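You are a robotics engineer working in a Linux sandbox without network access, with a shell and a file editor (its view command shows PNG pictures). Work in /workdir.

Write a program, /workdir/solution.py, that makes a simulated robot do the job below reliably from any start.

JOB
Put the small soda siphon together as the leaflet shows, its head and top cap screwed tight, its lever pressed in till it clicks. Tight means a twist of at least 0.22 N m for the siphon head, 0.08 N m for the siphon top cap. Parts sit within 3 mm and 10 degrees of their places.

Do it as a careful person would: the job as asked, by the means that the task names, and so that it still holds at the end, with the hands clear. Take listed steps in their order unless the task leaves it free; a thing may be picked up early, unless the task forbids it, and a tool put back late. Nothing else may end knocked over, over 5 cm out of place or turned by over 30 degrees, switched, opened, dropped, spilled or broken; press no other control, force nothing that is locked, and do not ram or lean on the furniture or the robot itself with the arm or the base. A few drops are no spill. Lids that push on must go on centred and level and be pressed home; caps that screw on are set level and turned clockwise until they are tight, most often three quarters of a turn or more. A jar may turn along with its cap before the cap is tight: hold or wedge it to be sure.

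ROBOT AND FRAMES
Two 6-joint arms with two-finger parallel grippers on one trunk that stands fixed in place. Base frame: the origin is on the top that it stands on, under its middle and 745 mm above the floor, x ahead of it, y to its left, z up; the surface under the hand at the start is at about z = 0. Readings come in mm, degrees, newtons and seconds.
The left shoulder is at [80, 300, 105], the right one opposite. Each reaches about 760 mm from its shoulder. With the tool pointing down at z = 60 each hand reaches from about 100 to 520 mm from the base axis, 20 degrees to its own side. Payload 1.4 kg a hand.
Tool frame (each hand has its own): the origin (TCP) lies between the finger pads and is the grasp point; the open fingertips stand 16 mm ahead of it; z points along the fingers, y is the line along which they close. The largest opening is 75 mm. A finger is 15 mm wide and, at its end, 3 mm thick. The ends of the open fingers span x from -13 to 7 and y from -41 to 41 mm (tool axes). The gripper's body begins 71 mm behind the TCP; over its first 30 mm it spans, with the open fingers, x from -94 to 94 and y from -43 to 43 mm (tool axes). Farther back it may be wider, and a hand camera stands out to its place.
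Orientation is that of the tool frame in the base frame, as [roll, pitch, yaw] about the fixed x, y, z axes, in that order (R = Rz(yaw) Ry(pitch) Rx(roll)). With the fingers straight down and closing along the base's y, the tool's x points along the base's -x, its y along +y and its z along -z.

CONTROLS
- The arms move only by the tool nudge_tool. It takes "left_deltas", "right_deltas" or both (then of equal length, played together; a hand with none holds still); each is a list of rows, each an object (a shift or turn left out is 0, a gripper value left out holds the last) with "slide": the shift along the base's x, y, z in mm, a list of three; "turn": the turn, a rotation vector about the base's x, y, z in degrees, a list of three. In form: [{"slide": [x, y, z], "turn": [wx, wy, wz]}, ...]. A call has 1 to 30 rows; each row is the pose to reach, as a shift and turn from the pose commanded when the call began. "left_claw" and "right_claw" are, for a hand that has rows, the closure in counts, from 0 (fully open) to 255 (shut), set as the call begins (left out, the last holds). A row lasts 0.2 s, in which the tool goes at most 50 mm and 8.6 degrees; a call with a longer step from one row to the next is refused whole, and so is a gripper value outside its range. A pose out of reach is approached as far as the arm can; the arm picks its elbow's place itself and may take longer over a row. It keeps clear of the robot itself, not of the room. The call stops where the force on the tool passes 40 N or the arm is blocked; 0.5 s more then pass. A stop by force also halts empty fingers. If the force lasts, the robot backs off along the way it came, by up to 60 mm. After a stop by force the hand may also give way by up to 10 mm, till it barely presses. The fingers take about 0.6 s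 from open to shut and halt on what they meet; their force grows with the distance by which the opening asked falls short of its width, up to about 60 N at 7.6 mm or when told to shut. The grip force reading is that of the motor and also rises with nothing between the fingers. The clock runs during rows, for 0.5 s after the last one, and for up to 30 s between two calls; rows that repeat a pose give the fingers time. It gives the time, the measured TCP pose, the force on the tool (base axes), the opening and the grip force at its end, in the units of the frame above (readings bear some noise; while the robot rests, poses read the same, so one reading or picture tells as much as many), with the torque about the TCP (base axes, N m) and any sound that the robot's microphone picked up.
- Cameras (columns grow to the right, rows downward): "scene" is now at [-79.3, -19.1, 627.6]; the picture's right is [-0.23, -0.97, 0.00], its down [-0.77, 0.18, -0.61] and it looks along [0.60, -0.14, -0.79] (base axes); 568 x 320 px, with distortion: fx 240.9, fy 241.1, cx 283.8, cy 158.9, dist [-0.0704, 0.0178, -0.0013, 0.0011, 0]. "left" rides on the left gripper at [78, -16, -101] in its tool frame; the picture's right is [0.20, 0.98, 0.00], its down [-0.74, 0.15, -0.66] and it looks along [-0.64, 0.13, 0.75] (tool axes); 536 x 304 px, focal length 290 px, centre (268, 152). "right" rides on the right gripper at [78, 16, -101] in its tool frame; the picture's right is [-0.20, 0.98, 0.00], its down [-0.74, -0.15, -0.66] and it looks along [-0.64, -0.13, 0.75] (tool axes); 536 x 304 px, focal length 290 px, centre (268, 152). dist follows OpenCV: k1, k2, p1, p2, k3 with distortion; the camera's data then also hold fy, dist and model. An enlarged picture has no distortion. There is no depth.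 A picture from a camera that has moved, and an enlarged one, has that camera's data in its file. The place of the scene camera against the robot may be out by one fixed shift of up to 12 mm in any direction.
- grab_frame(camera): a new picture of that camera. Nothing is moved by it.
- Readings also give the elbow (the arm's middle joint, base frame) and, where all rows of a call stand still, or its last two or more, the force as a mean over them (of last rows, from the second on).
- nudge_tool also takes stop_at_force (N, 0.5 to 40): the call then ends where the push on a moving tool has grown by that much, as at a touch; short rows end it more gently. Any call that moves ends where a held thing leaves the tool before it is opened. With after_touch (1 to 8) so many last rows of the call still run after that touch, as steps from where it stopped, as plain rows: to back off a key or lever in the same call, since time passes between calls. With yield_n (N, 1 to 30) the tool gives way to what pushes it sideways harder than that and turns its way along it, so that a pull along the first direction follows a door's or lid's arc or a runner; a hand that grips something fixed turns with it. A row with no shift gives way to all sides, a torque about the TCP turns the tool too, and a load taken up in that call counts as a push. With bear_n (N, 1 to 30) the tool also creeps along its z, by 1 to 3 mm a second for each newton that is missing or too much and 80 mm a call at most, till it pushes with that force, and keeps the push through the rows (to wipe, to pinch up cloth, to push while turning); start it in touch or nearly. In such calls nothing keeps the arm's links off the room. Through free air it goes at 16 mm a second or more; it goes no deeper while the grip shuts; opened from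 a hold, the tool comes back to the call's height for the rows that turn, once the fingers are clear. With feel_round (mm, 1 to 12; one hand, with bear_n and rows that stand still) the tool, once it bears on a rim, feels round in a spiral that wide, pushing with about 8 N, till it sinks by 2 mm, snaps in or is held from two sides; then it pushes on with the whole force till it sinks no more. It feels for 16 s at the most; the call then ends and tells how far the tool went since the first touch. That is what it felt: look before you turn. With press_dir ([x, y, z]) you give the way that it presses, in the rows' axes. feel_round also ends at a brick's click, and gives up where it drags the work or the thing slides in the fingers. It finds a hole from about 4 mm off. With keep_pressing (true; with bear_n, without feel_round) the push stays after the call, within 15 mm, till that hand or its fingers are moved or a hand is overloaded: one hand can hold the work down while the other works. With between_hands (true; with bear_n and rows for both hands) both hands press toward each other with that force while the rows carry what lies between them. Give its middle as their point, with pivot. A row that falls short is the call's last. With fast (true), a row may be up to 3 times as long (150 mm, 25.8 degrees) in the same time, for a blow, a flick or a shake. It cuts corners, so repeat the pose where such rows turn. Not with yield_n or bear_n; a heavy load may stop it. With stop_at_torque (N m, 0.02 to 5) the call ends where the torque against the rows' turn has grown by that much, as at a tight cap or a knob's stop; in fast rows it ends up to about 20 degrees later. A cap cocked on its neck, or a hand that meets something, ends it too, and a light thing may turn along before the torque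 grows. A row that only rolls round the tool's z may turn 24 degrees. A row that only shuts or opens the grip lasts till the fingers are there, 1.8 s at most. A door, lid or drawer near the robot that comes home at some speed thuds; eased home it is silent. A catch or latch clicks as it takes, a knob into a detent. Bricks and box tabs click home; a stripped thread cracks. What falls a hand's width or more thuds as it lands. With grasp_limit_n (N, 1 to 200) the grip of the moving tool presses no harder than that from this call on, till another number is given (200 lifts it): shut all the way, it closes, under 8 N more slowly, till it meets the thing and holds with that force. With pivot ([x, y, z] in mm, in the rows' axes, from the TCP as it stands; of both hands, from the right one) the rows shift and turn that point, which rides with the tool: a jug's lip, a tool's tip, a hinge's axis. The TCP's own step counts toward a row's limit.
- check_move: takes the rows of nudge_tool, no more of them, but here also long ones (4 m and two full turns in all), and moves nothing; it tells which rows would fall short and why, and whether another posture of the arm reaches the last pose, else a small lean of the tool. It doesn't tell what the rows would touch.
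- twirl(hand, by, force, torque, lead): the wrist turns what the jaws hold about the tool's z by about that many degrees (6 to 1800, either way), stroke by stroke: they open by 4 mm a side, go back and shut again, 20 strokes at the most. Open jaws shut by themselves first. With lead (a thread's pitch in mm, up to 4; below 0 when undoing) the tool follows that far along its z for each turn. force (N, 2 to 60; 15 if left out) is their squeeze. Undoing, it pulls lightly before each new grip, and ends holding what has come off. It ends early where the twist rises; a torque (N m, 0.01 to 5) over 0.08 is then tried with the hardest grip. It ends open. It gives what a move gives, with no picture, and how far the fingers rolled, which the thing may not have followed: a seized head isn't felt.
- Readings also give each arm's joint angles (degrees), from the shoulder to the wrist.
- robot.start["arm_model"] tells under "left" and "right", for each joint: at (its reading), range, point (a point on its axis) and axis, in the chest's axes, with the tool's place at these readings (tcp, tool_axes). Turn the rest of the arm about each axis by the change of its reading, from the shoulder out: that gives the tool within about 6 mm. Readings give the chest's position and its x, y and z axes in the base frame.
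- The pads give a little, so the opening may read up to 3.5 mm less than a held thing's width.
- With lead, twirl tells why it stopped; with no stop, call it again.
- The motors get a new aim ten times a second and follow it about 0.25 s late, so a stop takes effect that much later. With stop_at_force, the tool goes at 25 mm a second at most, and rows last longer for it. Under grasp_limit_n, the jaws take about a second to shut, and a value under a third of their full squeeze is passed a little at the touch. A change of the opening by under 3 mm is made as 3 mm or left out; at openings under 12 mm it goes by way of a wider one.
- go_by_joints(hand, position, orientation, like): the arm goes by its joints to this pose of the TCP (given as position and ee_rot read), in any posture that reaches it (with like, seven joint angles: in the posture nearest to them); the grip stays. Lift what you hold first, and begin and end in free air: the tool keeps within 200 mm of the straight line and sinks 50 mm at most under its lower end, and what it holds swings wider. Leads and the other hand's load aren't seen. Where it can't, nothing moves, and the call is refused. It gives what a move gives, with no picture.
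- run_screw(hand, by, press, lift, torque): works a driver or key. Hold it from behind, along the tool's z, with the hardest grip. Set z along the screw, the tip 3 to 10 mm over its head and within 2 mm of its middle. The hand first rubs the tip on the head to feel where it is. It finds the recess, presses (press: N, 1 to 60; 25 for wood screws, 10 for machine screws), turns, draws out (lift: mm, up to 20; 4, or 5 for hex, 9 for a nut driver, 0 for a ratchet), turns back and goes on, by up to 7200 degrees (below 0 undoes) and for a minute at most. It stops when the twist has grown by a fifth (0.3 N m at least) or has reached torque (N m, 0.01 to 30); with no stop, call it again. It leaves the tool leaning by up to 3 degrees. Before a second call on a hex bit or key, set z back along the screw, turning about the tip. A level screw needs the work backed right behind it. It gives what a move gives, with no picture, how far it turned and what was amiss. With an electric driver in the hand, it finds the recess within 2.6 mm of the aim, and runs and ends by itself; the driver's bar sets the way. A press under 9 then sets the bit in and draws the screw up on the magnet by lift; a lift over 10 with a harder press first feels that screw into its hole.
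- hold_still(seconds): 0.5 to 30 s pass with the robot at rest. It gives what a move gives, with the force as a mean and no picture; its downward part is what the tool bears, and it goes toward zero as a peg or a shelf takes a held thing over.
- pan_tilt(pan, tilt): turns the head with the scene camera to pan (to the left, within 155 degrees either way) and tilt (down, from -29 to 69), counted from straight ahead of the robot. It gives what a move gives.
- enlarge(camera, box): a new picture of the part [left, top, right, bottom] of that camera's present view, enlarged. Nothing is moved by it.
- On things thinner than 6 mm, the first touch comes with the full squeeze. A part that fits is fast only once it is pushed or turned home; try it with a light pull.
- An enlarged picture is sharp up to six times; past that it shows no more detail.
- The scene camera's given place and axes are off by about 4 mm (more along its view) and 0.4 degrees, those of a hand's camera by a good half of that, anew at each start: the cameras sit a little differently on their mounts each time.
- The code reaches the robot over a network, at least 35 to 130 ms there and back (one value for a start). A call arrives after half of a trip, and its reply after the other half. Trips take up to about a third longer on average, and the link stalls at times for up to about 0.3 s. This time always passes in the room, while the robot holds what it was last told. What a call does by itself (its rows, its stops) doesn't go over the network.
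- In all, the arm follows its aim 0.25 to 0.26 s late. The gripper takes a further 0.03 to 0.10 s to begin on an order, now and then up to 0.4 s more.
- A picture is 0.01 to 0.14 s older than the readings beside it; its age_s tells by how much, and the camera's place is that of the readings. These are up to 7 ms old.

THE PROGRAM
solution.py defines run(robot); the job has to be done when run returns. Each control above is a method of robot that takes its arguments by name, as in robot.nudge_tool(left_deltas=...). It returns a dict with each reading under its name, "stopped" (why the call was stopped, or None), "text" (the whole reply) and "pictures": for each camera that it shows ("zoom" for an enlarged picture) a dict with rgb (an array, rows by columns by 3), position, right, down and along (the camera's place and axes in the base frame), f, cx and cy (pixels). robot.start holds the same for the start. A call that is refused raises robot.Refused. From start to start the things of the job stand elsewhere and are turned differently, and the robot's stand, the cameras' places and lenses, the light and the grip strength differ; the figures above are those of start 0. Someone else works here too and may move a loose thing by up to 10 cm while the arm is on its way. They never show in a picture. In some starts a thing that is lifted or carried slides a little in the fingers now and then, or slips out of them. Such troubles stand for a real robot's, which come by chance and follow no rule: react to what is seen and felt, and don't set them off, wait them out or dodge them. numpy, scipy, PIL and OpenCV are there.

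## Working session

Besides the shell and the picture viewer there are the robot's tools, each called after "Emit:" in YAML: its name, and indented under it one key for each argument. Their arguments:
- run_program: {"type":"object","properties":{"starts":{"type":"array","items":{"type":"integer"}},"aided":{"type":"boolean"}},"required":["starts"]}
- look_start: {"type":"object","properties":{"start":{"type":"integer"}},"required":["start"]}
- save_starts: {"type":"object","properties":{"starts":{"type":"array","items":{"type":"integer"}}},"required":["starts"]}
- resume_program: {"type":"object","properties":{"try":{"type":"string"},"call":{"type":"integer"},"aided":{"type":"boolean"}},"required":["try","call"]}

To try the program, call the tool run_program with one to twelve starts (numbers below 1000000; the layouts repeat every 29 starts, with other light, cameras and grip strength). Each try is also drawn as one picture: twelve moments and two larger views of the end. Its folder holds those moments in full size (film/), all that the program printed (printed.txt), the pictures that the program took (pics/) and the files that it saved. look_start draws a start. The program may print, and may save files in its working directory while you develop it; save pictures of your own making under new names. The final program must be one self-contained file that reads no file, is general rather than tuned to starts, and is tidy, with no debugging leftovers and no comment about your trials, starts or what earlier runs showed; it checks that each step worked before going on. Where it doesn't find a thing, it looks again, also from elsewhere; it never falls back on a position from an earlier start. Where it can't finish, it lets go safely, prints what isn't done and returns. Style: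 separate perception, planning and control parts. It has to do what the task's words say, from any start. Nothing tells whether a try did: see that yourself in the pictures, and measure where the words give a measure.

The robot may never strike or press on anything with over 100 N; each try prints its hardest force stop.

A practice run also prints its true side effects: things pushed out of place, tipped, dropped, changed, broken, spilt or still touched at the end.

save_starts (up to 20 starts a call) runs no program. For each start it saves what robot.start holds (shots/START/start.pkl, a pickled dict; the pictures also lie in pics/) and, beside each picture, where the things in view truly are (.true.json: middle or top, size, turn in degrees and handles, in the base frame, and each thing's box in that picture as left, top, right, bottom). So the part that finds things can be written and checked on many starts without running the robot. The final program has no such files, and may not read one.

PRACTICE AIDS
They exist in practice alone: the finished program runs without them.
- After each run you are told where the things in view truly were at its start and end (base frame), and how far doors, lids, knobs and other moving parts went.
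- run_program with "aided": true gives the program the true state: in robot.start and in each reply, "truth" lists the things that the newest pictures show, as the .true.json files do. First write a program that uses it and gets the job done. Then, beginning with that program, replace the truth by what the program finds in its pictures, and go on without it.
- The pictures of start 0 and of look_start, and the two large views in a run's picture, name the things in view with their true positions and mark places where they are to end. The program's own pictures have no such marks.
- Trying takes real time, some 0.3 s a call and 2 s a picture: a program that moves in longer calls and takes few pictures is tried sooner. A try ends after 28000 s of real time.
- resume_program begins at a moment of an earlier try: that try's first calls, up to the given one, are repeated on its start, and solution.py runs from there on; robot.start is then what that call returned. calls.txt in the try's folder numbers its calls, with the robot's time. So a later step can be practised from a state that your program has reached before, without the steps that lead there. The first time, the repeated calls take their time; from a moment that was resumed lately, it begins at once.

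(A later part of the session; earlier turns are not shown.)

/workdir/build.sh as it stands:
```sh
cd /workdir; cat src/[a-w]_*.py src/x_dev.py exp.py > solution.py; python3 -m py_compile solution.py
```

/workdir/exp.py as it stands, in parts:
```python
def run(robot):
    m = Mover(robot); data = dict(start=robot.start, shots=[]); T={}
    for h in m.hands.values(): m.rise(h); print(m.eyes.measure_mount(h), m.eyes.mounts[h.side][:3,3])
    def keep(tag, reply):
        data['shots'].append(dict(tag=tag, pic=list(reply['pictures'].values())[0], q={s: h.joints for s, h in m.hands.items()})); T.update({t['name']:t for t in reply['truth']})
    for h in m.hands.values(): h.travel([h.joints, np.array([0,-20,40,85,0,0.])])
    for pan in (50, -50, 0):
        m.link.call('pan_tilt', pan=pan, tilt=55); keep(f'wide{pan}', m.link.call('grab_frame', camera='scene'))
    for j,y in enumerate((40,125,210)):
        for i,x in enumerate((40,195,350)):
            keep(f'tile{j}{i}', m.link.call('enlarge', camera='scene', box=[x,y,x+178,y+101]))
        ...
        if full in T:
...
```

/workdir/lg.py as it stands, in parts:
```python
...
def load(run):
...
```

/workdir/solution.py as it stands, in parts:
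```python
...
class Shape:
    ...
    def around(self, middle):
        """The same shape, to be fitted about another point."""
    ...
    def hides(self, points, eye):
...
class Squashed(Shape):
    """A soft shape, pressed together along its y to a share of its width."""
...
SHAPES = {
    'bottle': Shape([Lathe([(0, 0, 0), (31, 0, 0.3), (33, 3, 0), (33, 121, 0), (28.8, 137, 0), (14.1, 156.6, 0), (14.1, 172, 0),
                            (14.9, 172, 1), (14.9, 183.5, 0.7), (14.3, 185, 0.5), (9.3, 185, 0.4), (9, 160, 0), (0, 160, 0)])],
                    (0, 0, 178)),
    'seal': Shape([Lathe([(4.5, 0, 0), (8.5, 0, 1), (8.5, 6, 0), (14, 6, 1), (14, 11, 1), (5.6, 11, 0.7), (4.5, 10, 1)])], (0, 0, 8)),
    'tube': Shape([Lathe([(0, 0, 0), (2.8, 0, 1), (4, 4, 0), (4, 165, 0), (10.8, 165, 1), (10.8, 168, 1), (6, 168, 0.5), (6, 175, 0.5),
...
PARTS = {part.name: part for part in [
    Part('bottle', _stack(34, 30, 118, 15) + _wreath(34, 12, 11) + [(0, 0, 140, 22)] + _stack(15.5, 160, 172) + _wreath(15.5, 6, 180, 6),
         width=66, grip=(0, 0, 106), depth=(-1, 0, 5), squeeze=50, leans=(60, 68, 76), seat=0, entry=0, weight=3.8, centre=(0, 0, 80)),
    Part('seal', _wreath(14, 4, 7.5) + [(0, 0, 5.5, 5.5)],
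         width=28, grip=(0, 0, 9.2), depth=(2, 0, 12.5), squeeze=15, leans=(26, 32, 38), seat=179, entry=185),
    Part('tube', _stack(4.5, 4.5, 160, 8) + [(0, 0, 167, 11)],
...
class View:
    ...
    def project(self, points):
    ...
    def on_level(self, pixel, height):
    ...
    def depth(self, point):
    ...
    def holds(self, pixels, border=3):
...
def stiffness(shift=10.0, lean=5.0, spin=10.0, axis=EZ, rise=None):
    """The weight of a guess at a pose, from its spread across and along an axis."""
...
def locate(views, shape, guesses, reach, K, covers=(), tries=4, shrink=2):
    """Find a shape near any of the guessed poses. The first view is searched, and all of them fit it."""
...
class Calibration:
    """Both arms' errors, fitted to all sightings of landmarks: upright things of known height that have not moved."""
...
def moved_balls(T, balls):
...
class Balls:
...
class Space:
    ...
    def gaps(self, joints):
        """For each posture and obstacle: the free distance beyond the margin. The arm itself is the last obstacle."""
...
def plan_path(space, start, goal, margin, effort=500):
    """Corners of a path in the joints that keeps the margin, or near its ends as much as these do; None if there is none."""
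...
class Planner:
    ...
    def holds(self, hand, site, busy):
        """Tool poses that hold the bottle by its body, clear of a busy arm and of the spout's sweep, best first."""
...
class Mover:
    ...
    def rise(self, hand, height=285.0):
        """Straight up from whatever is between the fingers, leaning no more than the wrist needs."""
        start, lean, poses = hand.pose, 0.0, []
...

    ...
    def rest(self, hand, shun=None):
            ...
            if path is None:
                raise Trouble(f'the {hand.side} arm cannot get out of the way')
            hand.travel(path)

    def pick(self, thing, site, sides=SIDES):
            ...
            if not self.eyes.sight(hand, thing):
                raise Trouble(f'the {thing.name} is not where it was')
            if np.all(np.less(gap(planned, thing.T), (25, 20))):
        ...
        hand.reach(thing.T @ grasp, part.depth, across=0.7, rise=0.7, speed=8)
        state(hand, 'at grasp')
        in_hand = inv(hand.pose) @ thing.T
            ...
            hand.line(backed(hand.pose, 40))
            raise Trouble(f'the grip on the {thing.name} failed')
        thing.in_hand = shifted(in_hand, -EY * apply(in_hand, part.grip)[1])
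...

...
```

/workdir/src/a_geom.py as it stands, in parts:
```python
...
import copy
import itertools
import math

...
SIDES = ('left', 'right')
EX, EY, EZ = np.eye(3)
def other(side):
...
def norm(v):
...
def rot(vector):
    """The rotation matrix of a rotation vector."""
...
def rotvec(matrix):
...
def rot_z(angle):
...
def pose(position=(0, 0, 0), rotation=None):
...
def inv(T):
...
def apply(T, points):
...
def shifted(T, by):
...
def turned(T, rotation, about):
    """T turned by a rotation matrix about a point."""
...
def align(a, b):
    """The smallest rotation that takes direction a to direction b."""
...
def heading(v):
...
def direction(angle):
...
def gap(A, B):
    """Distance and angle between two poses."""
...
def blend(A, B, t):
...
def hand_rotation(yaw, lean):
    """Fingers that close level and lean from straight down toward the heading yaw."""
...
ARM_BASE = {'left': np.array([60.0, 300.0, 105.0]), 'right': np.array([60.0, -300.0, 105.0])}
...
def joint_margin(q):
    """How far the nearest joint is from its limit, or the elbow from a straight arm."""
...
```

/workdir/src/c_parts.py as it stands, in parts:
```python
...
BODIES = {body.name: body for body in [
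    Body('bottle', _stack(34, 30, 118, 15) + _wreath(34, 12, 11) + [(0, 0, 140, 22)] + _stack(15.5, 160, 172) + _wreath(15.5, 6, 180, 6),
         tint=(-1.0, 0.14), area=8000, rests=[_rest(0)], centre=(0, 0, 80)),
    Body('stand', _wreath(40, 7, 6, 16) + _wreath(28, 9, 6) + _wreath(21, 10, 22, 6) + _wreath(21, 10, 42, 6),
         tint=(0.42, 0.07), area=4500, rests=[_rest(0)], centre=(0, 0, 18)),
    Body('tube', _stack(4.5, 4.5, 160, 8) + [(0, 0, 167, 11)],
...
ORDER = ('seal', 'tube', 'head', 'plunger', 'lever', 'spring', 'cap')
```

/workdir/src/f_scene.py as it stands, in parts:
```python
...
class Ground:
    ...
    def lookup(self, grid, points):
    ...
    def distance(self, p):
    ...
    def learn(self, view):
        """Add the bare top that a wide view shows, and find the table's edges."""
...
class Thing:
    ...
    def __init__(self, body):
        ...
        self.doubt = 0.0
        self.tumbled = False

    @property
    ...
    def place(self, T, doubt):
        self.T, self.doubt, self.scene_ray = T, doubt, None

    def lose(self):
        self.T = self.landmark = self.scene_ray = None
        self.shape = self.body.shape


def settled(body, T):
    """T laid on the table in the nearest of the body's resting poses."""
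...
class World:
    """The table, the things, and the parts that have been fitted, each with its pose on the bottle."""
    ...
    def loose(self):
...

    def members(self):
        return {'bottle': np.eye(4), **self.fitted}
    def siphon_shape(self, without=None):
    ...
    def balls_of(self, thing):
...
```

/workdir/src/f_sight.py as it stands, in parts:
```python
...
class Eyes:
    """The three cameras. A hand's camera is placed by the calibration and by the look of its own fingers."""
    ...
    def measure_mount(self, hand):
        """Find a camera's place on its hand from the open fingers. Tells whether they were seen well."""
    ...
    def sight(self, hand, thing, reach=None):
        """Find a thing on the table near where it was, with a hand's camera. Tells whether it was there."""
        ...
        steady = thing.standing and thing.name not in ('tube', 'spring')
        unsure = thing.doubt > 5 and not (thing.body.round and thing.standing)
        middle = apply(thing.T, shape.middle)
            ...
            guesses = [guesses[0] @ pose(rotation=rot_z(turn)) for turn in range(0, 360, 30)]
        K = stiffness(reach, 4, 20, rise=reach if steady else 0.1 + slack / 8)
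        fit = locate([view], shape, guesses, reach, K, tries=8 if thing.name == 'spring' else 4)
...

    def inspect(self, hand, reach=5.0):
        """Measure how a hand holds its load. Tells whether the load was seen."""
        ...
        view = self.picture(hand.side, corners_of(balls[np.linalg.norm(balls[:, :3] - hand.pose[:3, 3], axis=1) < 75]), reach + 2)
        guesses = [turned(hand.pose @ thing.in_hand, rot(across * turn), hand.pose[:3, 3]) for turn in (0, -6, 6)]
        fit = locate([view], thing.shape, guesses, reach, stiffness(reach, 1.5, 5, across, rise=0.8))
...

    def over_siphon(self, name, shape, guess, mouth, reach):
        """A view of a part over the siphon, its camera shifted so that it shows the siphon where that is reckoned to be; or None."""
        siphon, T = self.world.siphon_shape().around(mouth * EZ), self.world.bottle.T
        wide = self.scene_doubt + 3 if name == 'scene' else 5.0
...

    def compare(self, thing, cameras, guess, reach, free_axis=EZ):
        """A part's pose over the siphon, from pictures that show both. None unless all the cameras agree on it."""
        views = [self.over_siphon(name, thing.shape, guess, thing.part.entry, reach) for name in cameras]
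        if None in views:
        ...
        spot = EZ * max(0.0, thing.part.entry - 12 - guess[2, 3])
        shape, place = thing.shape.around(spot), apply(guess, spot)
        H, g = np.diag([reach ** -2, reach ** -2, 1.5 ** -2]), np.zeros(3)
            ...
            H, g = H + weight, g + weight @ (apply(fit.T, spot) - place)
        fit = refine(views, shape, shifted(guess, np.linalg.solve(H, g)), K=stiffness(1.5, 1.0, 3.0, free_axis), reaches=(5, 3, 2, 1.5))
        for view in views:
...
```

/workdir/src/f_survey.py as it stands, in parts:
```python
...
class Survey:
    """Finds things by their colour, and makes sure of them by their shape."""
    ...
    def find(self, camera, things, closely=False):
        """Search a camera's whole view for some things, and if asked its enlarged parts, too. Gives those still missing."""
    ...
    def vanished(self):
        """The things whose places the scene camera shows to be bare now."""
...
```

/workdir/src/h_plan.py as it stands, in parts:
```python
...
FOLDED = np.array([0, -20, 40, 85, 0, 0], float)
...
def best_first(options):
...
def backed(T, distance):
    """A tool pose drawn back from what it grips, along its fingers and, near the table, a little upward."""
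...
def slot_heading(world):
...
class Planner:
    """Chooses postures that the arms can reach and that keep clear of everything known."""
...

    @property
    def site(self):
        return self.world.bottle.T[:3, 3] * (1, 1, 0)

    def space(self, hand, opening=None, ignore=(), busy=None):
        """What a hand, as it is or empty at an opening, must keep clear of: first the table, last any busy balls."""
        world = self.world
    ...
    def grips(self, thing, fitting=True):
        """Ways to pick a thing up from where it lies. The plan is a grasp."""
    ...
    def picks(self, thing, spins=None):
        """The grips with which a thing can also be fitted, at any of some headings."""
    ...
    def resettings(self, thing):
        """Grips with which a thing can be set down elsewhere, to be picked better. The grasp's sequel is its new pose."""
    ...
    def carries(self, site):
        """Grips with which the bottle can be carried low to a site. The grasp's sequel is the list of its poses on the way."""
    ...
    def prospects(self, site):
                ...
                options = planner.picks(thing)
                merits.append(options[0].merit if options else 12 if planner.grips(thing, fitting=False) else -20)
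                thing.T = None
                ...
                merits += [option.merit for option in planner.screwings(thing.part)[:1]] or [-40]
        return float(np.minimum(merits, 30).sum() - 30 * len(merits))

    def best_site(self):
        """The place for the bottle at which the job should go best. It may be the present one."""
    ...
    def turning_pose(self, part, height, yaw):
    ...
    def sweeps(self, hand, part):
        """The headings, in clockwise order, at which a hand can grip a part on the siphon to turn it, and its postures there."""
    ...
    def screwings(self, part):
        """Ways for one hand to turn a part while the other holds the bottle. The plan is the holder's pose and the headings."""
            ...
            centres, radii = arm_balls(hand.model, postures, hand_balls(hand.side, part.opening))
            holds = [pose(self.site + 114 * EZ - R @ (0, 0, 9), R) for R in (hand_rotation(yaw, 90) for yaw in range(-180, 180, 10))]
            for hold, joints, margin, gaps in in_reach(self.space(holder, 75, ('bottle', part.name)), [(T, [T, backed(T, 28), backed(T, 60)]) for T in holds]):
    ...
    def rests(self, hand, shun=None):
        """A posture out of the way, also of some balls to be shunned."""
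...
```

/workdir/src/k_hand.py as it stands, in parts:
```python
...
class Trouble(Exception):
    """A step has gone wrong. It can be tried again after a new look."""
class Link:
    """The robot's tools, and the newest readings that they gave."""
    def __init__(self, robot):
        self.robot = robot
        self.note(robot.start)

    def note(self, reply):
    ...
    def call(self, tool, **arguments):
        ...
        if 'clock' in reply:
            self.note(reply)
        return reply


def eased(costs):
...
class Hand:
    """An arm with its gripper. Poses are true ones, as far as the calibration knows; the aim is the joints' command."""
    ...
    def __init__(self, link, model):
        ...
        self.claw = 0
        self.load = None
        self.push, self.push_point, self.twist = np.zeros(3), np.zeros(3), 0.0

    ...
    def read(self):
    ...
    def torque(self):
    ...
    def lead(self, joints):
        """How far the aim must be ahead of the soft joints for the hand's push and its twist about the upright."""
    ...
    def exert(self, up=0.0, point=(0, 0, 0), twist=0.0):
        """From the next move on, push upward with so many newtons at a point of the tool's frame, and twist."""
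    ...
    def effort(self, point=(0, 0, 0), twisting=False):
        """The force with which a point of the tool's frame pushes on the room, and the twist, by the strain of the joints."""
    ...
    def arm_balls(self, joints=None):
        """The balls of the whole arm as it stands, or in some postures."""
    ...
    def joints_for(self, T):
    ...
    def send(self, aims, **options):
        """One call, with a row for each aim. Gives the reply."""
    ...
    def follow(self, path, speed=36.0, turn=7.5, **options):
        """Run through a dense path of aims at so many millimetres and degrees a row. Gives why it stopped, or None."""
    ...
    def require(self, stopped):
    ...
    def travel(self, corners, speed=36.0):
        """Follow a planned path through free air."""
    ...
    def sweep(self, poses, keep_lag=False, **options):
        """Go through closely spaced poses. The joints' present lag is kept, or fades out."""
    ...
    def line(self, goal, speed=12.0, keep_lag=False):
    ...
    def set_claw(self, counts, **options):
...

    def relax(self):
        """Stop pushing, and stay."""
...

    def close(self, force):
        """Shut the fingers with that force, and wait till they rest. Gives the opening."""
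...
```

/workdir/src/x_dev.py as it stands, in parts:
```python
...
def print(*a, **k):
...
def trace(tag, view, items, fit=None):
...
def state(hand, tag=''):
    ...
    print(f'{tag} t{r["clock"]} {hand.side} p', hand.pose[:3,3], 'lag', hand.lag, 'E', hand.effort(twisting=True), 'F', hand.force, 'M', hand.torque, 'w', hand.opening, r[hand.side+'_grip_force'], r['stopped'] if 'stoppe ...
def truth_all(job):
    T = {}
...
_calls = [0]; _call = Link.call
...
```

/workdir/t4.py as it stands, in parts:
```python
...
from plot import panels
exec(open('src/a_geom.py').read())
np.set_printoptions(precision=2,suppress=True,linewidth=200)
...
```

```bash
cd /workdir; cat > src/m_moves.py <<'E'


# =====================================================================================
# Control: moving through the room, picking up and putting down
# =====================================================================================

class Mover:
    """The two arms at work among the things. Each of its moves leaves the hands in free air, also where it fails."""

    def __init__(self, robot):
        self.link = Link(robot)
        self.world = World()
        self.calibration = Calibration()
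        self.hands = {side: Hand(self.link, self.calibration.models[side]) for side in SIDES}
        self.eyes = Eyes(self.link, self.hands, self.calibration, self.world)
        self.planner = Planner(self.world, self.hands)
        self.tried = []

    def partner(self, hand):
        return self.hands[other(hand.side)]

    @staticmethod
    def rise(hand, height=285.0):
        """Straight up from whatever is between the fingers, leaning no more than the wrist needs."""
        start, lean, poses = hand.pose, 0.0, []
        axis = direction(heading(start[:3, 3] - ARM_BASE[hand.side]) - 90)
        for z in np.arange(start[2, 3] + 5, height, 5.0):
            while True:
                T = pose((*start[:2, 3], z), rot(axis * lean) @ start[:3, :3])
                if joint_margin(hand.model.joints_for(T)) > 3 or lean > 60:
                    break
                lean += 0.5
            poses.append(T)
        if poses:
            hand.require(hand.sweep(poses, speed=25.0))

    def drive(self, hand, goal):
        """Take an arm to a posture on a free path, if there is one. Tells whether there was."""
        space = self.planner.space(hand, busy=self.partner(hand).arm_balls())
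        for margin in (22.0, 9.0) if space.gaps(goal)[0, -2] > -3 else ():
            path = plan_path(space, hand.joints, goal, margin)
            if path is not None:
                hand.travel(path)
                return True
        return False

    def go(self, hand, goal):
        """Take an arm to a posture. An idle partner makes way."""
        partner, there = self.partner(hand), hand.arm_balls(goal)
        crowded = (Balls(partner.arm_balls()).distance(there[:, :3]) - there[:, 3]).min() < 55
        if crowded and partner.idle or not self.drive(hand, goal):
            if partner.idle:
                self.rest(partner, there)
            if not self.drive(hand, goal):
                raise Trouble(f'there is no free path for the {hand.side} arm')

    def rest(self, hand, shun=None):
        goal = self.planner.rests(hand, shun)
        if np.abs(goal - hand.joints).max() > 4 and not self.drive(hand, goal):
            raise Trouble(f'the {hand.side} arm cannot get out of the way')

    def confirm(self, hand, thing, reach=None):
        if not self.eyes.sight(hand, thing, reach):
            thing.suspect = True
            raise Trouble(f'the {thing.name} is not where it was')

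    def approach(self, thing, choose):
        """Bring a hand before the best of some grasps, and choose anew by what it sees from there. Gives the hand and the grasp."""
        def standoff(option):
            return backed(thing.T @ option.plan.tool, option.plan.part.standoff)

        def wariness(option):
            return 7 * sum(hand is option.hand and np.all(np.less(gap(T, standoff(option)), (40, 25))) for hand, T in failures)

        failures, hand = list(self.tried), None
        for _ in range(4):
            options = best_first(option._replace(merit=option.merit - wariness(option)) for option in choose())
            if not options:
                break
            for option in options:
                if option.hand is hand and option.merit > options[0].merit - 6 and np.all(np.less(gap(hand.pose, standoff(option)), (28, 20))):
                    return hand, option.plan
            merit, hand, grasp = options[0]
            print('approach', thing.name, hand.side, len(options), f'merit {merit:.0f} lean {grasp.lean}', hand.model.joints_for(thing.T @ grasp.tool))
            self.tried.append((hand, standoff(options[0])))
            hand.open(grasp.part.opening)
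            self.go(hand, hand.joints_for(standoff(options[0])))
            self.confirm(hand, thing)
            reach = Balls(moved_balls(thing.T @ grasp.tool, hand.balls()))
            for neighbour in self.world.loose():
                balls = self.world.balls_of(neighbour)
                if 2 < neighbour.doubt and (reach.distance(balls[:, :3]) - balls[:, 3]).min() < neighbour.doubt + 2:
                    self.eyes.glance(hand, neighbour)
        raise Trouble(f'there is no way to grip the {thing.name}')

    def pick(self, thing, choose):
        """Pick a thing up from the table by one of the grasps that choose offers. Gives the hand and the grasp."""
        hand, grasp = self.approach(thing, choose)
        part = grasp.part
        hand.open(part.opening)
        try:
            hand.line(backed(thing.T @ grasp.tool, part.standoff - 26))
            self.confirm(hand, thing, 5)
            hand.reach(thing.T @ grasp.tool, part.depth, across=0.7, rise=0.7, speed=8)
            state(hand, 'at grasp')
            self.grip(hand, thing, part)
        except Trouble:
            thing.suspect, thing.landmark = True, None
            hand.open(part.opening)
            hand.line(backed(hand.pose, part.standoff))
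            raise
        hand.line(shifted(hand.pose, EZ * part.lift), speed=8)
        state(hand, 'lifted')
        self.check_load(hand)
        self.tried = []
        return hand, grasp

    @staticmethod
    def grip(hand, thing, part):
        in_hand = inv(hand.pose) @ thing.T
        if part.name == 'seal':
            hand.pinch(part.width - 3.5)
            in_hand = in_hand @ pose(rotation=rot_z(heading(in_hand[1, :3]) - 90))
            thing.shape = Squashed(thing.body.shape, hand.opening / part.width)
        elif not part.width - 5 < hand.close(part.squeeze) < part.width + 3:
            state(hand, 'bad grip')
            raise Trouble(f'the grip on the {thing.name} failed')
        thing.in_hand = shifted(in_hand, -EY * apply(in_hand, part.grip)[1])
        thing.T = thing.landmark = thing.scene_ray = None
        hand.load, hand.width = thing, hand.opening
        hand.exert(part.weight, apply(thing.in_hand, thing.body.centre))

    def check_load(self, hand):
        """See how a hand holds its load now. If that is gone, the hand opens."""
        thing = hand.load
        held = hand.opening > hand.width - min(4.0, hand.width / 2)
        seen = held and (self.eyes.inspect(hand) or self.eyes.inspect(hand, 14.0))
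        if not held or not seen and thing.name == 'seal':
            hand.open(thing.part.opening)
            thing.lose()
            raise Trouble(f'the {thing.name} has left the hand')
        return seen

    def put_down(self, hand, part, T):
        """Stand the load at a pose on the table, from a little above it."""
        thing = hand.load
        self.check_load(hand)
        hand.reach(shifted(T, 5 * EZ) @ inv(thing.in_hand), across=2.0, speed=8)
        hand.line(shifted(T, -2.5 * EZ) @ inv(thing.in_hand), speed=5, keep_lag=True)
        state(hand, 'put down')
        hand.relax()
        thing.place(settled(thing.body, hand.pose @ thing.in_hand), 4.0)
        thing.shape = thing.body.shape
        hand.open(part.opening)
        hand.line(backed(hand.pose, part.standoff))
        self.confirm(hand, thing)

    def carry_bottle(self, site):
        hand, grasp = self.pick(self.world.bottle, lambda: self.planner.carries(site))
        if self.partner(hand).idle:
            self.rest(self.partner(hand), hand.arm_balls(np.array([hand.joints_for(T @ grasp.tool) for T in grasp.sequel])))
        route = [T @ inv(hand.load.in_hand) for T in grasp.sequel]
        hand.line(route[0])
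        hand.require(hand.sweep([blend(a, b, t) for a, b in zip(route, route[1:]) for t in (0.25, 0.5, 0.75, 1)], speed=20, turn=5))
        self.put_down(hand, grasp.part, pose(site, rot_z(heading(grasp.sequel[-1][:3, 0]))))

    def reset(self, thing):
        """Lay a thing down elsewhere, turned so that it can be picked for fitting."""
        hand, grasp = self.pick(thing, lambda: self.planner.resettings(thing))
        self.go(hand, hand.joints_for(shifted(grasp.sequel @ grasp.tool, EZ * grasp.part.lift)))
        self.put_down(hand, grasp.part, grasp.sequel)

    @contextlib.contextmanager
    def holding(self, hand, hold):
        """Hold the bottle by its body meanwhile."""
        bottle, hold = self.world.bottle, shifted(hold, -self.planner.site)
        hand.open()
        self.go(hand, hand.joints_for(backed(shifted(hold, self.planner.site), 60)))
        self.confirm(hand, bottle)
        try:
            hand.line(backed(shifted(hold, self.planner.site), 45))
            hand.reach(shifted(hold, self.planner.site), speed=8)
            if abs(hand.close(40) - bottle.part.width + 1) > 5:
                raise Trouble('the grip on the bottle failed')
            hand.relax()
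            state(hand, 'holding')
            bottle.landmark = None
            yield
        finally:
            bottle.landmark = None
            hand.relax()
            hand.open()
            hand.line(backed(hand.pose, 60))
E
cat > src/n_siphon.py <<'E'


# =====================================================================================
# Control: putting a part into the siphon, and screwing it down
# =====================================================================================

class Mating:
    """A held part on its way into the siphon. Heights are those of its foot; the bias is how far it hangs from where it is reckoned."""

    def __init__(self, mover, hand, spin):
        self.mover, self.eyes, self.bottle = mover, mover.eyes, mover.world.bottle
        self.hand, self.watcher, self.thing, self.part = hand, mover.partner(hand), hand.load, hand.load.part
        self.spin = spin - heading(self.bottle.T[:3, 0])
        self.top = self.part.gates[0] + 14
        self.bias, self.offset, self.height, self.lag = np.zeros(3), np.zeros(3), self.top, np.zeros(6)

    def pose_at(self, height):
        return self.bottle.T @ pose(height * EZ, rot_z(self.spin))

    def tool(self, height):
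        return shifted(self.pose_at(height), self.offset - self.bias) @ inv(self.thing.in_hand)

    @property
    def held(self):
        return shifted(self.hand.pose @ self.thing.in_hand, self.bias)

    @property
    def foot(self):
        return self.held[:3, 3] - self.bottle.T[:3, 3]

    def present(self):
        """Bring the part over the siphon, and the other hand's camera to where it sees both from the side."""
        mover, hand, tall = self.mover, self.hand, self.part.name == 'tube'
        mover.go(hand, hand.joints_for(self.tool(self.top)))
        mover.check_load(hand)
        seen = not tall and self.eyes.sight(hand, self.bottle)
        busy = hand.arm_balls(np.array([hand.joints_for(self.tool(z)) for z in np.linspace(self.top, self.part.release, 4)]))
        point = self.pose_at(self.part.gates[0] + 3)[:3, 3]
        blind = heading(point - self.eyes.camera('scene' if tall else hand.side).eye)
        for lookout in mover.planner.lookouts(self.watcher, point, (30, 45, 60), (185, 215), 10, busy, blind)[:1]:
            self.watcher.open()
            mover.go(self.watcher, lookout.plan)
            seen |= self.eyes.sight(self.watcher, self.bottle)
        if not seen:
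            self.bottle.suspect = True
            raise Trouble('the bottle is not where it was')

    def hover(self, height, across=0.3):
        hand = self.hand
        hand.reach(self.tool(height), self.thing.in_hand[:3, 3], across=across, rise=0.8)
        self.height, self.lag = height, hand.aim - hand.joints - hand.lead(hand.joints)

    def measure(self, gate, reach):
        """See with two cameras how the part truly hangs over a gate. Tells whether that worked."""
        own, watcher = self.hand.side, self.watcher.side
        for cameras in [(watcher, 'scene')] if self.part.name == 'tube' else [(own, watcher), (own, 'scene'), (watcher, 'scene')]:
            T = self.eyes.compare(self.thing, cameras, self.held, gate, reach)
            if T is not None:
                break
        else:
            return False
        held = self.hand.pose @ self.thing.in_hand
        if self.part.name == 'tube' and self.height > gate + 5:
            grip = apply(held, self.part.grip)
            held = turned(held, align(held[:3, 3] - grip, T[:3, 3] - grip), grip)
        elif self.part.name != 'tube':
            held = pose(held[:3, 3], align(held[:3, 2], T[:3, 2]) @ held[:3, :3] if self.thing.body.round else T[:3, :3])
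        self.thing.in_hand, self.bias = inv(self.hand.pose) @ held, T[:3, 3] - held[:3, 3]
        print('  foot', self.foot, 'bias', self.bias)
        return True

    def sink(self, height, speed=6.0):
        """Straight down or up from a hover, with the joints' lag as it was there."""
        hand = self.hand
        path = [hand.joints_for(self.tool(z)) for z in np.linspace(self.height, height, 2 + int(abs(height - self.height) / 4))]
        self.height = height
        hand.require(hand.follow([hand.aim] + [q + hand.lead(q) + self.lag for q in path[1:]], speed))

    def descend(self, height):
        """Sink till the foot is at a height, pushing no more than gently. Tells whether it got there."""
        self.sink(height, 6.0 if self.height - height < 40 else 10.0)
        for _ in range(2):
            if self.foot[2] > height + 0.8:
                self.sink(max(self.height - (self.foot[2] - height) - 0.5, height - 4.5))
        state(self.hand, f'descend {height} foot {self.foot}')
        return self.foot[2] < height + 2.0

    def insert(self):
        """Take the part down through its gates, to where it is let go."""
        gates = self.part.gates
        try:
            self.hover(gates[0] + 8, 0.6)
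            if not (self.measure(gates[0], 4.0) or self.measure(gates[0], 10.0)):
                raise Trouble(f'the {self.part.name} cannot be seen over the siphon')
            for gate, below in zip(gates, [gate + 3 for gate in gates[1:]] + [self.part.release]):
                self.pass_gate(gate, below)
        except Trouble:
            self.hand.exert(self.part.weight, apply(self.thing.in_hand, self.thing.body.centre))
            self.height = self.foot[2]
            self.sink(self.top)
            raise

    def pass_gate(self, gate, below):
        for attempt in range(5):
            self.offset = np.zeros(3)
            self.hover(gate + 3, 0.5)
            for _ in range(3):
                measured = self.measure(gate, 3.0)
                if not measured or norm(self.foot[:2]) < 1.2:
                    break
                self.hover(gate + 3, 0.5)
            self.offset = 0.8 * (attempt > 1) * direction(120 * attempt)
            self.hover(gate + 3)
            print('  hover foot', self.foot)
            if self.descend(max(gate - 5, below)) and (below >= gate - 5 or self.descend(below)):
                return
            self.bottle.landmark = None
            self.sink(gate + 4)
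        raise Trouble(f'the {self.part.name} does not go in')

    def press_home(self):
        """Push ever harder till there is a click. Tells whether there was one."""
        link = self.mover.link
        link.heard = []
        for force in range(6, 32, 3):
            self.hand.exert(-force, self.part.depth)
            self.sink(self.part.seat)
            state(self.hand, f'press {force} foot {self.foot}')
            if link.heard:
                break
        self.hand.exert()
        self.sink(self.part.seat)
        return bool(link.heard)

    def let_go(self):
        """Open the hand and draw it back. Gives the pose at which the part should sit now."""
        hand = self.hand
        T = pose(self.mover.planner.site + EZ * (self.part.release if self.part.pitch else self.part.seat), rot_z(heading(self.held[:3, 0])))
        hand.relax()
        hand.open(self.part.opening)
        self.thing.shape, self.bottle.landmark = self.thing.body.shape, None
        hand.line(backed(hand.pose, 35))
        return T


class Turning:
    """A hand that turns a part on the siphon clockwise, in strokes from a first heading to a last one."""

    def __init__(self, mover, hand, part, first, last):
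        self.mover, self.world, self.hand, self.part = mover, mover.world, hand, part
        self.first, self.last, self.yaw = first, last, last

    @property
    def height(self):
        return self.world.fitted[self.part.name][2, 3]

    def tool(self, yaw):
        return self.mover.planner.turning_pose(self.part, self.height, yaw)

    def __enter__(self):
        hand = self.hand
        hand.open(self.part.opening)
        self.mover.go(hand, hand.joints_for(backed(self.tool(self.last), 35)))
        self.mover.confirm(hand, self.world.bottle)
        hand.line(self.tool(self.last))
        return self

    def __exit__(self, *_):
        self.hand.relax()
        self.hand.open(self.part.opening)
        self.hand.line(backed(self.hand.pose, 35))

    def wind_back(self):
        hand = self.hand
        hand.require(hand.sweep([self.tool(yaw) for yaw in np.linspace(self.yaw, self.first, 2 + int((self.first - self.yaw) / 3))]))
        self.yaw = self.first

    def look(self):
        """Measure how far down the part is, and where the siphon stands. Tells whether the part was seen."""
        thing, eyes = self.world.things[self.part.name], self.mover.eyes
        T = eyes.seated(thing, (self.hand.side, 'scene'), self.world.bottle.T @ self.world.fitted[thing.name], any_spin=True)
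        if T is not None:
            self.world.fit(thing, T)
            eyes.sight(self.hand, self.world.bottle, 6)
        return T is not None

    def stroke(self, span=None, holder=None):
        """Grip, turn and let go. The fingers slide on a part that is tight. Gives the twist that was felt at the end."""
        hand, part = self.hand, self.part
        span = self.first - self.last if span is None else span
        hand.reach(self.tool(self.first), part.depth, across=0.8)
        if abs(hand.close(part.squeeze) - part.width + 1) > 4:
            raise Trouble(f'the grip on the {part.name} failed')
        start, slack = hand.pose, holder and holder.torque[2]
        centre, drop = apply(start, part.depth), min(part.pitch / 360, max(0.0, self.height - part.seat) / span) if holder else 0.0
        hand.exert(-1.5, part.depth)
        turns = np.linspace(0, span, 2 + int(span / 2))[1:]
        hand.require(hand.sweep([shifted(turned(start, rot_z(-turn), centre), -EZ * drop * turn) for turn in turns], turn=5.0))
        turn = -rotvec(hand.pose[:3, :3] @ start[:3, :3].T)[2]
        twist = (hand.torque[2] + slack - holder.torque[2]) / 2 if holder else 0.0
        print(f'stroke {part.name} h {self.height:.1f} span {span:.0f} short {span - turn:.1f} twist {twist:.2f} own {hand.torque[2]:.2f} E {hand.effort(twisting=True)[3]:.2f}', *([f'holder {slack:.2f} {holder.torque[2]:.2f}'] if holder else []), f'w {hand.opening}')
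        hand.relax()
        hand.open(part.opening)
        self.yaw = self.first - turn
        self.world.fitted[part.name] = shifted(self.world.fitted[part.name], -EZ * drop * turn)
        if part.name == 'head':
            self.world.bottle.T = self.world.bottle.T @ pose(rotation=rot_z(-turn))
        self.world.bottle.landmark = None
        return twist
E
cat > src/p_job.py <<'E'


# =====================================================================================
# The job
# =====================================================================================

class Job:
    """The steps of the leaflet. Each starts from what is known of the table, so that it can be tried again."""

    TRIES = 6

    def __init__(self, robot):
        self.mover = Mover(robot)
        self.link, self.world, self.hands = self.mover.link, self.mover.world, self.mover.hands
        self.eyes, self.planner, self.survey = self.mover.eyes, self.mover.planner, Survey(self.mover.eyes)
        self.steps = [('look at the table', self.prepare), ('stand the bottle between the arms', self.site_bottle)]
        for name in ORDER:
            self.steps.append((f'put the {name} in place', functools.partial(self.fit, self.world.things[name])))
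            if PARTS[name].pitch:
                self.steps.append((f'screw the {name} tight', functools.partial(self.screw, PARTS[name])))
        self.steps.append(('take the hands clear', self.clear))

    def run(self):
        while self.steps:
            title, step = self.steps[0]
            checkpoint(self, title)
            if not self.persist(step):
                with contextlib.suppress(Trouble):
                    self.clear()
                print('Not done: ' + '; '.join(title for title, _ in self.steps))
                return
            self.steps.pop(0)
        print('The siphon is put together.')

    def persist(self, step):
        for attempt in range(self.TRIES):
            try:
                if attempt:
                    self.recover()
                step()
                return True
            except Trouble as trouble:
                print(f'Trouble: {trouble}')
        return False

    # ---- finding things

    def missing(self):
        held = [hand.load for hand in self.hands.values()]
        return [thing for thing in self.world.things.values() if thing.T is None and thing.name not in self.world.fitted and thing not in held]

    def prepare(self):
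        self.world.ground.learn(self.eyes.camera('scene'))
        for hand in self.hands.values():
            self.mover.rise(hand)
            if not self.eyes.measure_mount(hand):
                self.eyes.measure_mount(hand)
        for hand in self.hands.values():
            hand.travel([hand.joints, FOLDED])
        self.link.call('pan_tilt', pan=0, tilt=55)
        self.survey.find('scene', self.missing(), closely=True)
        for hand in self.hands.values():
            self.take_bearings(hand)
            self.mover.rest(hand)
        self.hunt(self.missing())

    def take_bearings(self, hand):
        """Learn where a hand truly is, by looking at standing things from two sides and from a safe distance."""
        marks = [thing for thing in self.world.loose() if thing.standing and thing.name not in ('tube', 'spring')]
        blind, looks = None, 0
        for thing in marks[:3] * 2:
            point = apply(thing.T, thing.shape.middle)
            for lookout in self.planner.lookouts(hand, point, (10, 25, 40), (270, 330), 25 if looks else 45, blind=blind)[:1]:
                self.mover.go(hand, lookout.plan)
                if self.eyes.sight(hand, thing):
                    blind, looks = heading(point - self.eyes.camera(hand.side).eye), looks + 1
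                    near = sorted(marks, key=lambda mark: norm(mark.centre - hand.pose[:3, 3]))
                    list(itertools.islice((mark for mark in near if mark is not thing and self.eyes.glance(hand, mark)), 2))
            if looks == 2:
                return
        raise Trouble(f'the {hand.side} hand cannot take its bearings')

    def hunt(self, things):
        """Search for things from more and more places. Gives those that are still missing."""
        for camera in ('scene',) + SIDES:
            things = things and self.survey.find(camera, things)
        if things:
            for hand in self.hands.values():
                self.mover.rest(hand)
            things = self.survey.find('scene', things, closely=True)
        for point in self.survey.hiding_places() if things else ():
            lookouts = [option for hand in self.hands.values() if hand.load is None
                        for option in self.planner.lookouts(hand, point, (-15, 0, 15, 30), (300, 370), 30)]
            for _, hand, joints in best_first(lookouts)[:1] if things else ():
                hand.open()
                self.mover.go(hand, joints)
                things = self.survey.find(hand.side, things)
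        return things

    def check_table(self):
        """Find again whatever has gone from its place."""
        gone = self.survey.vanished() + [thing for thing in self.world.loose() if thing.suspect]
        print('  gone', [thing.name for thing in gone])
        for thing in gone:
            thing.lose()
        self.hunt([thing for thing in self.missing() if thing in gone])

    def recover(self):
        for hand in self.hands.values():
            hand.relax(keep_weight=True)
            if hand.load is not None:
                with contextlib.suppress(Trouble):
                    self.mover.check_load(hand)
        self.check_table()

    def need(self, *things):
        for thing in self.hunt([thing for thing in self.missing() if thing in things]):
            raise Trouble(f'the {thing.name} cannot be found')

    def holder_of(self, thing):
        return next((hand for hand in self.hands.values() if hand.load is thing), None)

    # ---- the steps

    def site_bottle(self):
        bottle = self.world.bottle
        self.set_down_loads()
        self.need(bottle)
        site = self.planner.best_site()
        print('site', site, self.planner.site)
        if norm(site - self.planner.site) > 1:
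            self.mover.carry_bottle(site)

    def set_down_loads(self):
        pass

    def fit(self, thing):
        self.need(self.world.bottle, thing)
        hand = self.holder_of(thing) or self.fetch(thing)
        self.check_table()
        self.need(self.world.bottle)
        matings = self.planner.matings(hand, thing.part, thing.in_hand, self.spins(thing))
        if not matings:
            self.set_down_loads()
            raise Trouble(f'the {thing.name} cannot be fitted as it is held')
        mating = Mating(self.mover, hand, matings[0].plan)
        mating.present()
        mating.insert()
        if thing.name == 'lever' and not mating.press_home():
            print('no click')
        expected = mating.let_go()
        T = self.eyes.seated(thing, (hand.side, other(hand.side), 'scene'), expected)
        print('seated', thing.name, None if T is None else (T[:3, 3] - expected[:3, 3], np.degrees(T[:2, 2])))
        self.world.fit(thing, expected if T is None or not thing.part.pitch else T)

    def spins(self, thing):
        return [slot_heading(self.world)] if thing.name == 'lever' else None

    def fetch(self, thing):
        """Pick a part up, after whatever it takes to make that possible. Gives the hand."""
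        def merit(spins):
            return max([option.merit for option in self.planner.picks(thing, spins)], default=-99)

        if merit(None) < 20 and self.planner.resettings(thing):
            self.mover.reset(thing)
        if thing.name == 'lever':
            slot, turns = slot_heading(self.world), np.arange(0, 360, 10)
            merits = np.array([merit([slot - turn]) for turn in turns])
            steady = ndimage.minimum_filter1d(merits, 3, mode='wrap') - turns / 60
            print('lever merits', merits.round())
            if merits[0] < steady.max() - 4:
                self.turn_siphon(turns[np.argmax(steady)])
        return self.mover.pick(thing, lambda: self.planner.picks(thing, self.spins(thing)))[0]

    def turn_siphon(self, angle):
        """Turn the whole siphon clockwise by its tight head."""
        head = PARTS['head']
        yaws, hand = max(((self.planner.sweeps(hand, head)[0], hand) for hand in self.hands.values()), key=lambda way: len(way[0]))
        if len(yaws) < 6:
            raise Trouble('no hand can turn the siphon')
        spare = max(0, len(yaws) - 23) // 2
        goal = slot_heading(self.world) - angle
        with Turning(self.mover, hand, head, yaws[spare], yaws[-1 - spare]) as turning:
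            for _ in range(10):
                turning.wind_back()
                if not turning.look():
                    raise Trouble('the head cannot be seen')
                left = (slot_heading(self.world) - goal + 20) % 360 - 20
                if left < 5:
                    return
                turning.stroke(min(left, turning.first - turning.last))

    def screw(self, part):
        self.need(self.world.bottle)
        ways = self.planner.screwings(part)
        if not ways:
            raise Trouble(f'there is no way to screw the {part.name} on')
        _, hand, (hold, first, last) = ways[0]
        holder, firm = self.mover.partner(hand), 0
        with self.mover.holding(holder, hold), Turning(self.mover, hand, part, first, last) as turning:
            for count in range(30):
                turning.wind_back()
                if (firm or count % 4 == 0) and turning.look() and firm >= 2 and turning.height < part.seat + 1.2:
                    return
                firm = firm + 1 if turning.stroke(holder=holder) > 0.2 else 0
        raise Trouble(f'the {part.name} does not get tight')

    def clear(self):
        self.set_down_loads()
        for hand in self.hands.values():
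            self.mover.rest(hand)


def run(robot):
    Job(robot).run()
E
python3 - <<'E'
def sub(f,a,b):
    s=open(f).read(); assert s.count(a)==1,(f,a,s.count(a)); open(f,'w').write(s.replace(a,b))
def cut(f,a,b,new):
    s=open(f).read(); i=s.index(a); j=s.index(b,i) if b else len(s); open(f,'w').write(s[:i]+new+s[j:])
sub('src/a_geom.py',"import itertools\n","import functools\nimport itertools\n")
f='src/k_hand.py'
sub(f,"        self.robot = robot\n","        self.robot, self.heard = robot, []\n")
sub(f,"            self.note(reply)\n        return reply","            self.note(reply)\n        if reply.get('heard'):\n            self.heard.append(reply['heard'])\n        return reply")
sub(f,"        self.load = None\n        self.push,","        self.load, self.width = None, 0.0\n        self.push,")
sub(f,"    @property\n    def force(self):","    @property\n    def idle(self):\n        return self.load is None and self.claw < 255\n\n    @property\n    def force(self):")
cut(f,"    def relax(self):","    def close(",'''    def relax(self, keep_weight=False):
        """Stop pushing, and stay."""
        if not (keep_weight and self.load):
            self.exert()
        self.line(self.pose, 8.0)

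    def open(self, width=75.0):
        self.load = None
        self.exert()
        counts = round(255 * (1 - width / 75.0))
        if counts != self.claw:
            self.set_claw(counts, grasp_limit_n=200)

    def pinch(self, width):
        """Bring the fingers to an opening, as for a soft thing that any set force would crush."""
        self.open(width)
        self.send([self.aim])

''')
f='src/f_scene.py'
sub(f,"        self.tumbled = False\n","        self.suspect = self.tumbled = False\n")
sub(f,"self.T, self.doubt, self.scene_ray = T, doubt, None","self.T, self.doubt, self.scene_ray, self.suspect = T, doubt, None, False")
sub(f,"        self.shape = self.body.shape\n","        self.shape, self.suspect, self.tumbled = self.body.shape, False, True\n")
sub(f,"    def members(self):",'''    def fit(self, thing, T):
        """Take down that a part sits on the siphon at about a pose. The bottle's own x follows the spout."""
        if thing.name == 'head':
            self.bottle.T = pose(self.bottle.T[:3, 3], rot_z(heading(T[:3, 0])))
        spin = 180 if thing.name == 'lever' else heading(T[:3, 0]) - heading(self.bottle.T[:3, 0])
        self.fitted[thing.name] = pose((0, 0, max(T[2, 3], thing.part.seat)), rot_z(spin))

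    def members(self):''')
f='src/f_sight.py'
cut(f,"        unsure = thing.doubt > 5","        K = stiffness(reach, 4, 20",'''        middle, turns = apply(thing.T, shape.middle), (0,)
        if thing.doubt > 5 and (thing.name == 'spring' or thing is self.world.bottle and 'head' in self.world.fitted):
            turns = range(0, 360, 30 if thing.name == 'spring' else 12)
        elif thing.doubt > 5 and not (thing.body.round and thing.standing):
            turns = (0, -8, 8, -16, 16)
        guesses = [turned(thing.T, rot_z(turn), middle) for turn in turns]
''')
sub(f,"    def inspect(self, hand",'''    def glance(self, hand, thing):
        """Sight a thing if it lies well within the view of a hand's camera. Tells whether it was seen."""
        camera, middle = self.camera(hand.side), apply(thing.T, thing.shape.middle)
        fingers = Balls(moved_balls(hand.pose, hand.balls()))
        return (40 < camera.depth(middle) < 450 and camera.holds(camera.project(middle), 30)
                and not fingers.hides(middle[None], camera.eye)[0] and self.sight(hand, thing))

    def inspect(self, hand''')
sub(f,"for turn in (0, -6, 6)]","for turn in ((0, -6, 6) if reach < 8 else range(-36, 37, 6))]")
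sub(f,"def over_siphon(self, name, shape, guess, mouth, reach):","def over_siphon(self, name, thing, guess, mouth, reach):")
sub(f,"siphon, T = self.world.siphon_shape().around(mouth * EZ), self.world.bottle.T","shape, siphon, T = thing.shape, self.world.siphon_shape(thing.name).around(mouth * EZ), self.world.bottle.T")
sub(f,"def compare(self, thing, cameras, guess, reach, free_axis=EZ):","def compare(self, thing, cameras, guess, gate, reach):")
cut(f,"        views = [self.over_siphon(name, thing.shape","        shape, place =","""        views = list(itertools.takewhile(bool, (self.over_siphon(name, thing, guess, gate, reach) for name in cameras)))
        if len(views) < len(cameras):
            return None
        spot = EZ * max(0.0, gate - 12 - guess[2, 3])
""")
sub(f,"stiffness(1.5, 1.0, 3.0, free_axis)","stiffness(1.5, 1.0, 3.0)")
open(f,'a').write('''
    def seated(self, thing, cameras, guess, any_spin=False):
        """The pose of a part that sits on the siphon's axis at about a guessed height, by the first camera that sees it; or None."""
        mouth = min(thing.part.gates[-1], guess[2, 3] + 10) if thing.name != 'tube' else thing.part.gates[0]
        turns = range(0, 360, 30) if thing.name == 'spring' else range(0, 360, 12) if any_spin and thing.name == 'head' else (0,)
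        for name in cameras:
            view = self.over_siphon(name, thing, guess, mouth, 14.0 if thing.name != 'head' else 30.0)
            if view is not None:
                shape = thing.shape.around(EZ * max(0.0, mouth - guess[2, 3]))
                fit = locate([view], shape, [guess @ pose(rotation=rot_z(turn)) for turn in turns], 6.0, stiffness(0.5, 1.5, 10, rise=6))
                trace('seated ' + thing.name, view, [(shape, fit.T)], fit)
                if fit.score > 0.4 and norm((apply(fit.T, shape.middle) - apply(guess, shape.middle))[:2]) < 3:
                    return fit.T
        return None
''')
open('src/f_survey.py','a').write('''
    def hiding_places(self):
        """Points of the table at which to look for a missing thing: first behind the tall things, then all over."""
        camera = self.eyes.camera('scene')
        points = [camera.on_level(camera.project(thing.centre), 0) for thing in self.world.loose() if thing.centre[2] > 50]
        points += [np.array([x, y, 0.0]) for y in (0, 220, -220, 440, -440) for x in (300, 480, 120)]
        return [point for point in points if self.ground.lookup(self.ground.inset, point) > -20]
''')
f='src/h_plan.py'
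sub(f,"merits.append(options[0].merit if options else 12 if planner.grips(thing, fitting=False) else -20)","merit = options[0].merit if options else -20\n                merits.append(18 if merit < 18 and planner.grips(thing, fitting=False) else merit)")
sub(f,"return float(np.minimum(merits, 30).sum() - 30 * len(merits))","return float(np.minimum(merits, 30).sum() - 30 * len(merits) - max(0.0, norm(site - (310, 0, 0)) - 100) / 8)")
sub(f,"(hand_rotation(yaw, 90) for yaw","(hand_rotation(yaw, 85) for yaw")
s=open('src/x_dev.py').read()
head=s[:s.index("def truth_all")]
new=head+'''_calls = [0]; _call = Link.call; _truth = {}
def _counted(self, tool, **a):
    r = _call(self, tool, **a); _calls[0] += 1
    if r.get('heard'): print('  SOUND', _calls[0], r['heard'])
    if r.get('stopped'): print('  STOPPED', _calls[0], r['stopped'])
    for t in r.get('truth') or []:
        o = _truth.get(t['name'])
        if o is None or norm(np.subtract(o['centre'], t['centre'])) > 30: pass
        _truth[t['name']] = t
    return r
Link.call = _counted
class _P(pickle.Pickler):
    def persistent_id(s, o):
        if isinstance(o, type) and globals().get(o.__name__) is o and o.__module__ == Link.__module__: return ('cls', o.__name__)
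        if isinstance(o, Part) and PARTS[o.name] is o: return ('part', o.name)
        if isinstance(o, Body): return ('body', o.name)
        if isinstance(o, Shape):
            for k, v in SHAPES.items():
                if v is o: return ('shape', k)
        if o is s.robot: return ('robot', 0)
class _U(pickle.Unpickler):
    def persistent_load(s, k): return s.robot if k[0] == 'robot' else {'cls': globals(), 'part': PARTS, 'body': BODIES, 'shape': SHAPES}[k[0]][k[1]]
import time; _t0 = time.time()
def checkpoint(job, title):
    m = job.mover; k = 12 - len(job.steps)
    if k:
        for v in m.eyes.whole.values(): v._tone = {}
        m.link.call('hold_still', seconds=0.5)
        with open(f'ck_{k}.pkl', 'wb') as f:
            p = _P(f); p.robot = m.link.robot; p.dump((m, _calls[0]))
    print(f'===== STEP {k} {title}: call {_calls[0]} clock {m.link.readings["clock"]} real {time.time() - _t0:.0f} cpu {time.process_time():.0f}')
def resume(robot, run, k):
    import glob
    with open(glob.glob(f'/workdir/runs/{run}/ck_{k}.pkl')[0], 'rb') as f:
        u = _U(f); u.robot = robot; m, _calls[0] = u.load()
    real = globals()['Mover']; globals()['Mover'] = lambda robot: m
    job = Job(robot); globals()['Mover'] = real; job.steps = job.steps[k:]
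    return job
_log = open('log.pkl', 'wb'); _send = Hand.send
def _logged(self, aims, **o):
    a0, q0 = self.aim, self.read; r = _send(self, aims, **o)
    pickle.dump(dict(side=self.side, a0=a0, q0=q0, aims=np.array(aims), q=self.read, F=self.force, M=self.torque, load=self.load and self.load.name, stopped=r['stopped'], o=o, w=self.opening, t=r['clock']), _log); _log.flush()
    return r
Hand.send = _logged
_run = run
def run(robot):
    import traceback
    try: (resume(robot, *RESUME).run if RESUME else lambda: _run(robot))()
    except Exception: print(traceback.format_exc()); builtins.print(traceback.format_exc()[-600:])
    builtins.print('\\n'.join(l[:110] for l in open('out.txt').read().split('\\n') if l.startswith(('Trouble', 'Not done', 'The siphon', '  STOPPED', 'no click'))))
RESUME = None
'''
open('src/x_dev.py','w').write(new)
open('exp.py','w').write('')
E
sh build.sh; python3 -m pyflakes solution.py 2>/dev/null | head
```

```text
(no output)
```

Emit:
run_program:
  starts: [0]

```text
start 0: the program ran to its end; ended at 270 s after 294 calls; force stops 0; side effects: ss head is still touched; picture: runs/039_start0/film.png
truly, at the start (base frame, mm): small siphon bottle middle [331.0, 57.0, 93.0], turned 171.0 degrees; neck seal middle [259.0, 216.0, 6.0], turned -167.0 degrees; dip tube middle [496.0, -14.0, 100.0], turned -170.0 degrees; valve plunger middle [358.0, -58.0, 19.0], turned -108.0 degrees; valve spring middle [438.0, -229.0, 8.0], turned 137.0 degrees; siphon head middle [396.0, -142.0, 13.0], turned -134.0 degrees; siphon lever middle [205.0, -148.0, 7.0], turned -41.0 degrees; siphon top cap middle [224.0, -15.0, 14.0], turned 165.0 degrees; tube stand middle [496.0, -14.0, 25.0], turned -170.0 degrees; siphon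 leaflet middle [755.0, -280.0, 133.0], turned -178.0 degrees
truly, at the end (base frame, mm): small siphon bottle middle [331.0, 57.0, 93.0], turned 171.0 degrees; neck seal middle [331.0, 58.0, 185.0], turned 176.0 degrees; dip tube middle [331.0, 59.0, 113.0], turned -147.0 degrees; valve plunger middle [358.0, -58.0, 19.0], turned -108.0 degrees; siphon head middle [250.0, -317.0, 465.0], turned 112.0 degrees; siphon lever middle [205.0, -148.0, 7.0], turned -41.0 degrees; siphon top cap middle [224.0, -15.0, 14.0], turned 165.0 degrees
Trouble: the head cannot be seen over the siphon
Trouble: the head cannot be seen over the siphon
Trouble: the head cannot be seen over the siphon
Trouble: the head cannot be seen over the siphon
Trouble: the head cannot be seen over the siphon
Trouble: the head cannot be seen over the siphon
Not done: put the head in place; screw the head tight; put the plunger in place; put the lever in place; put t
```

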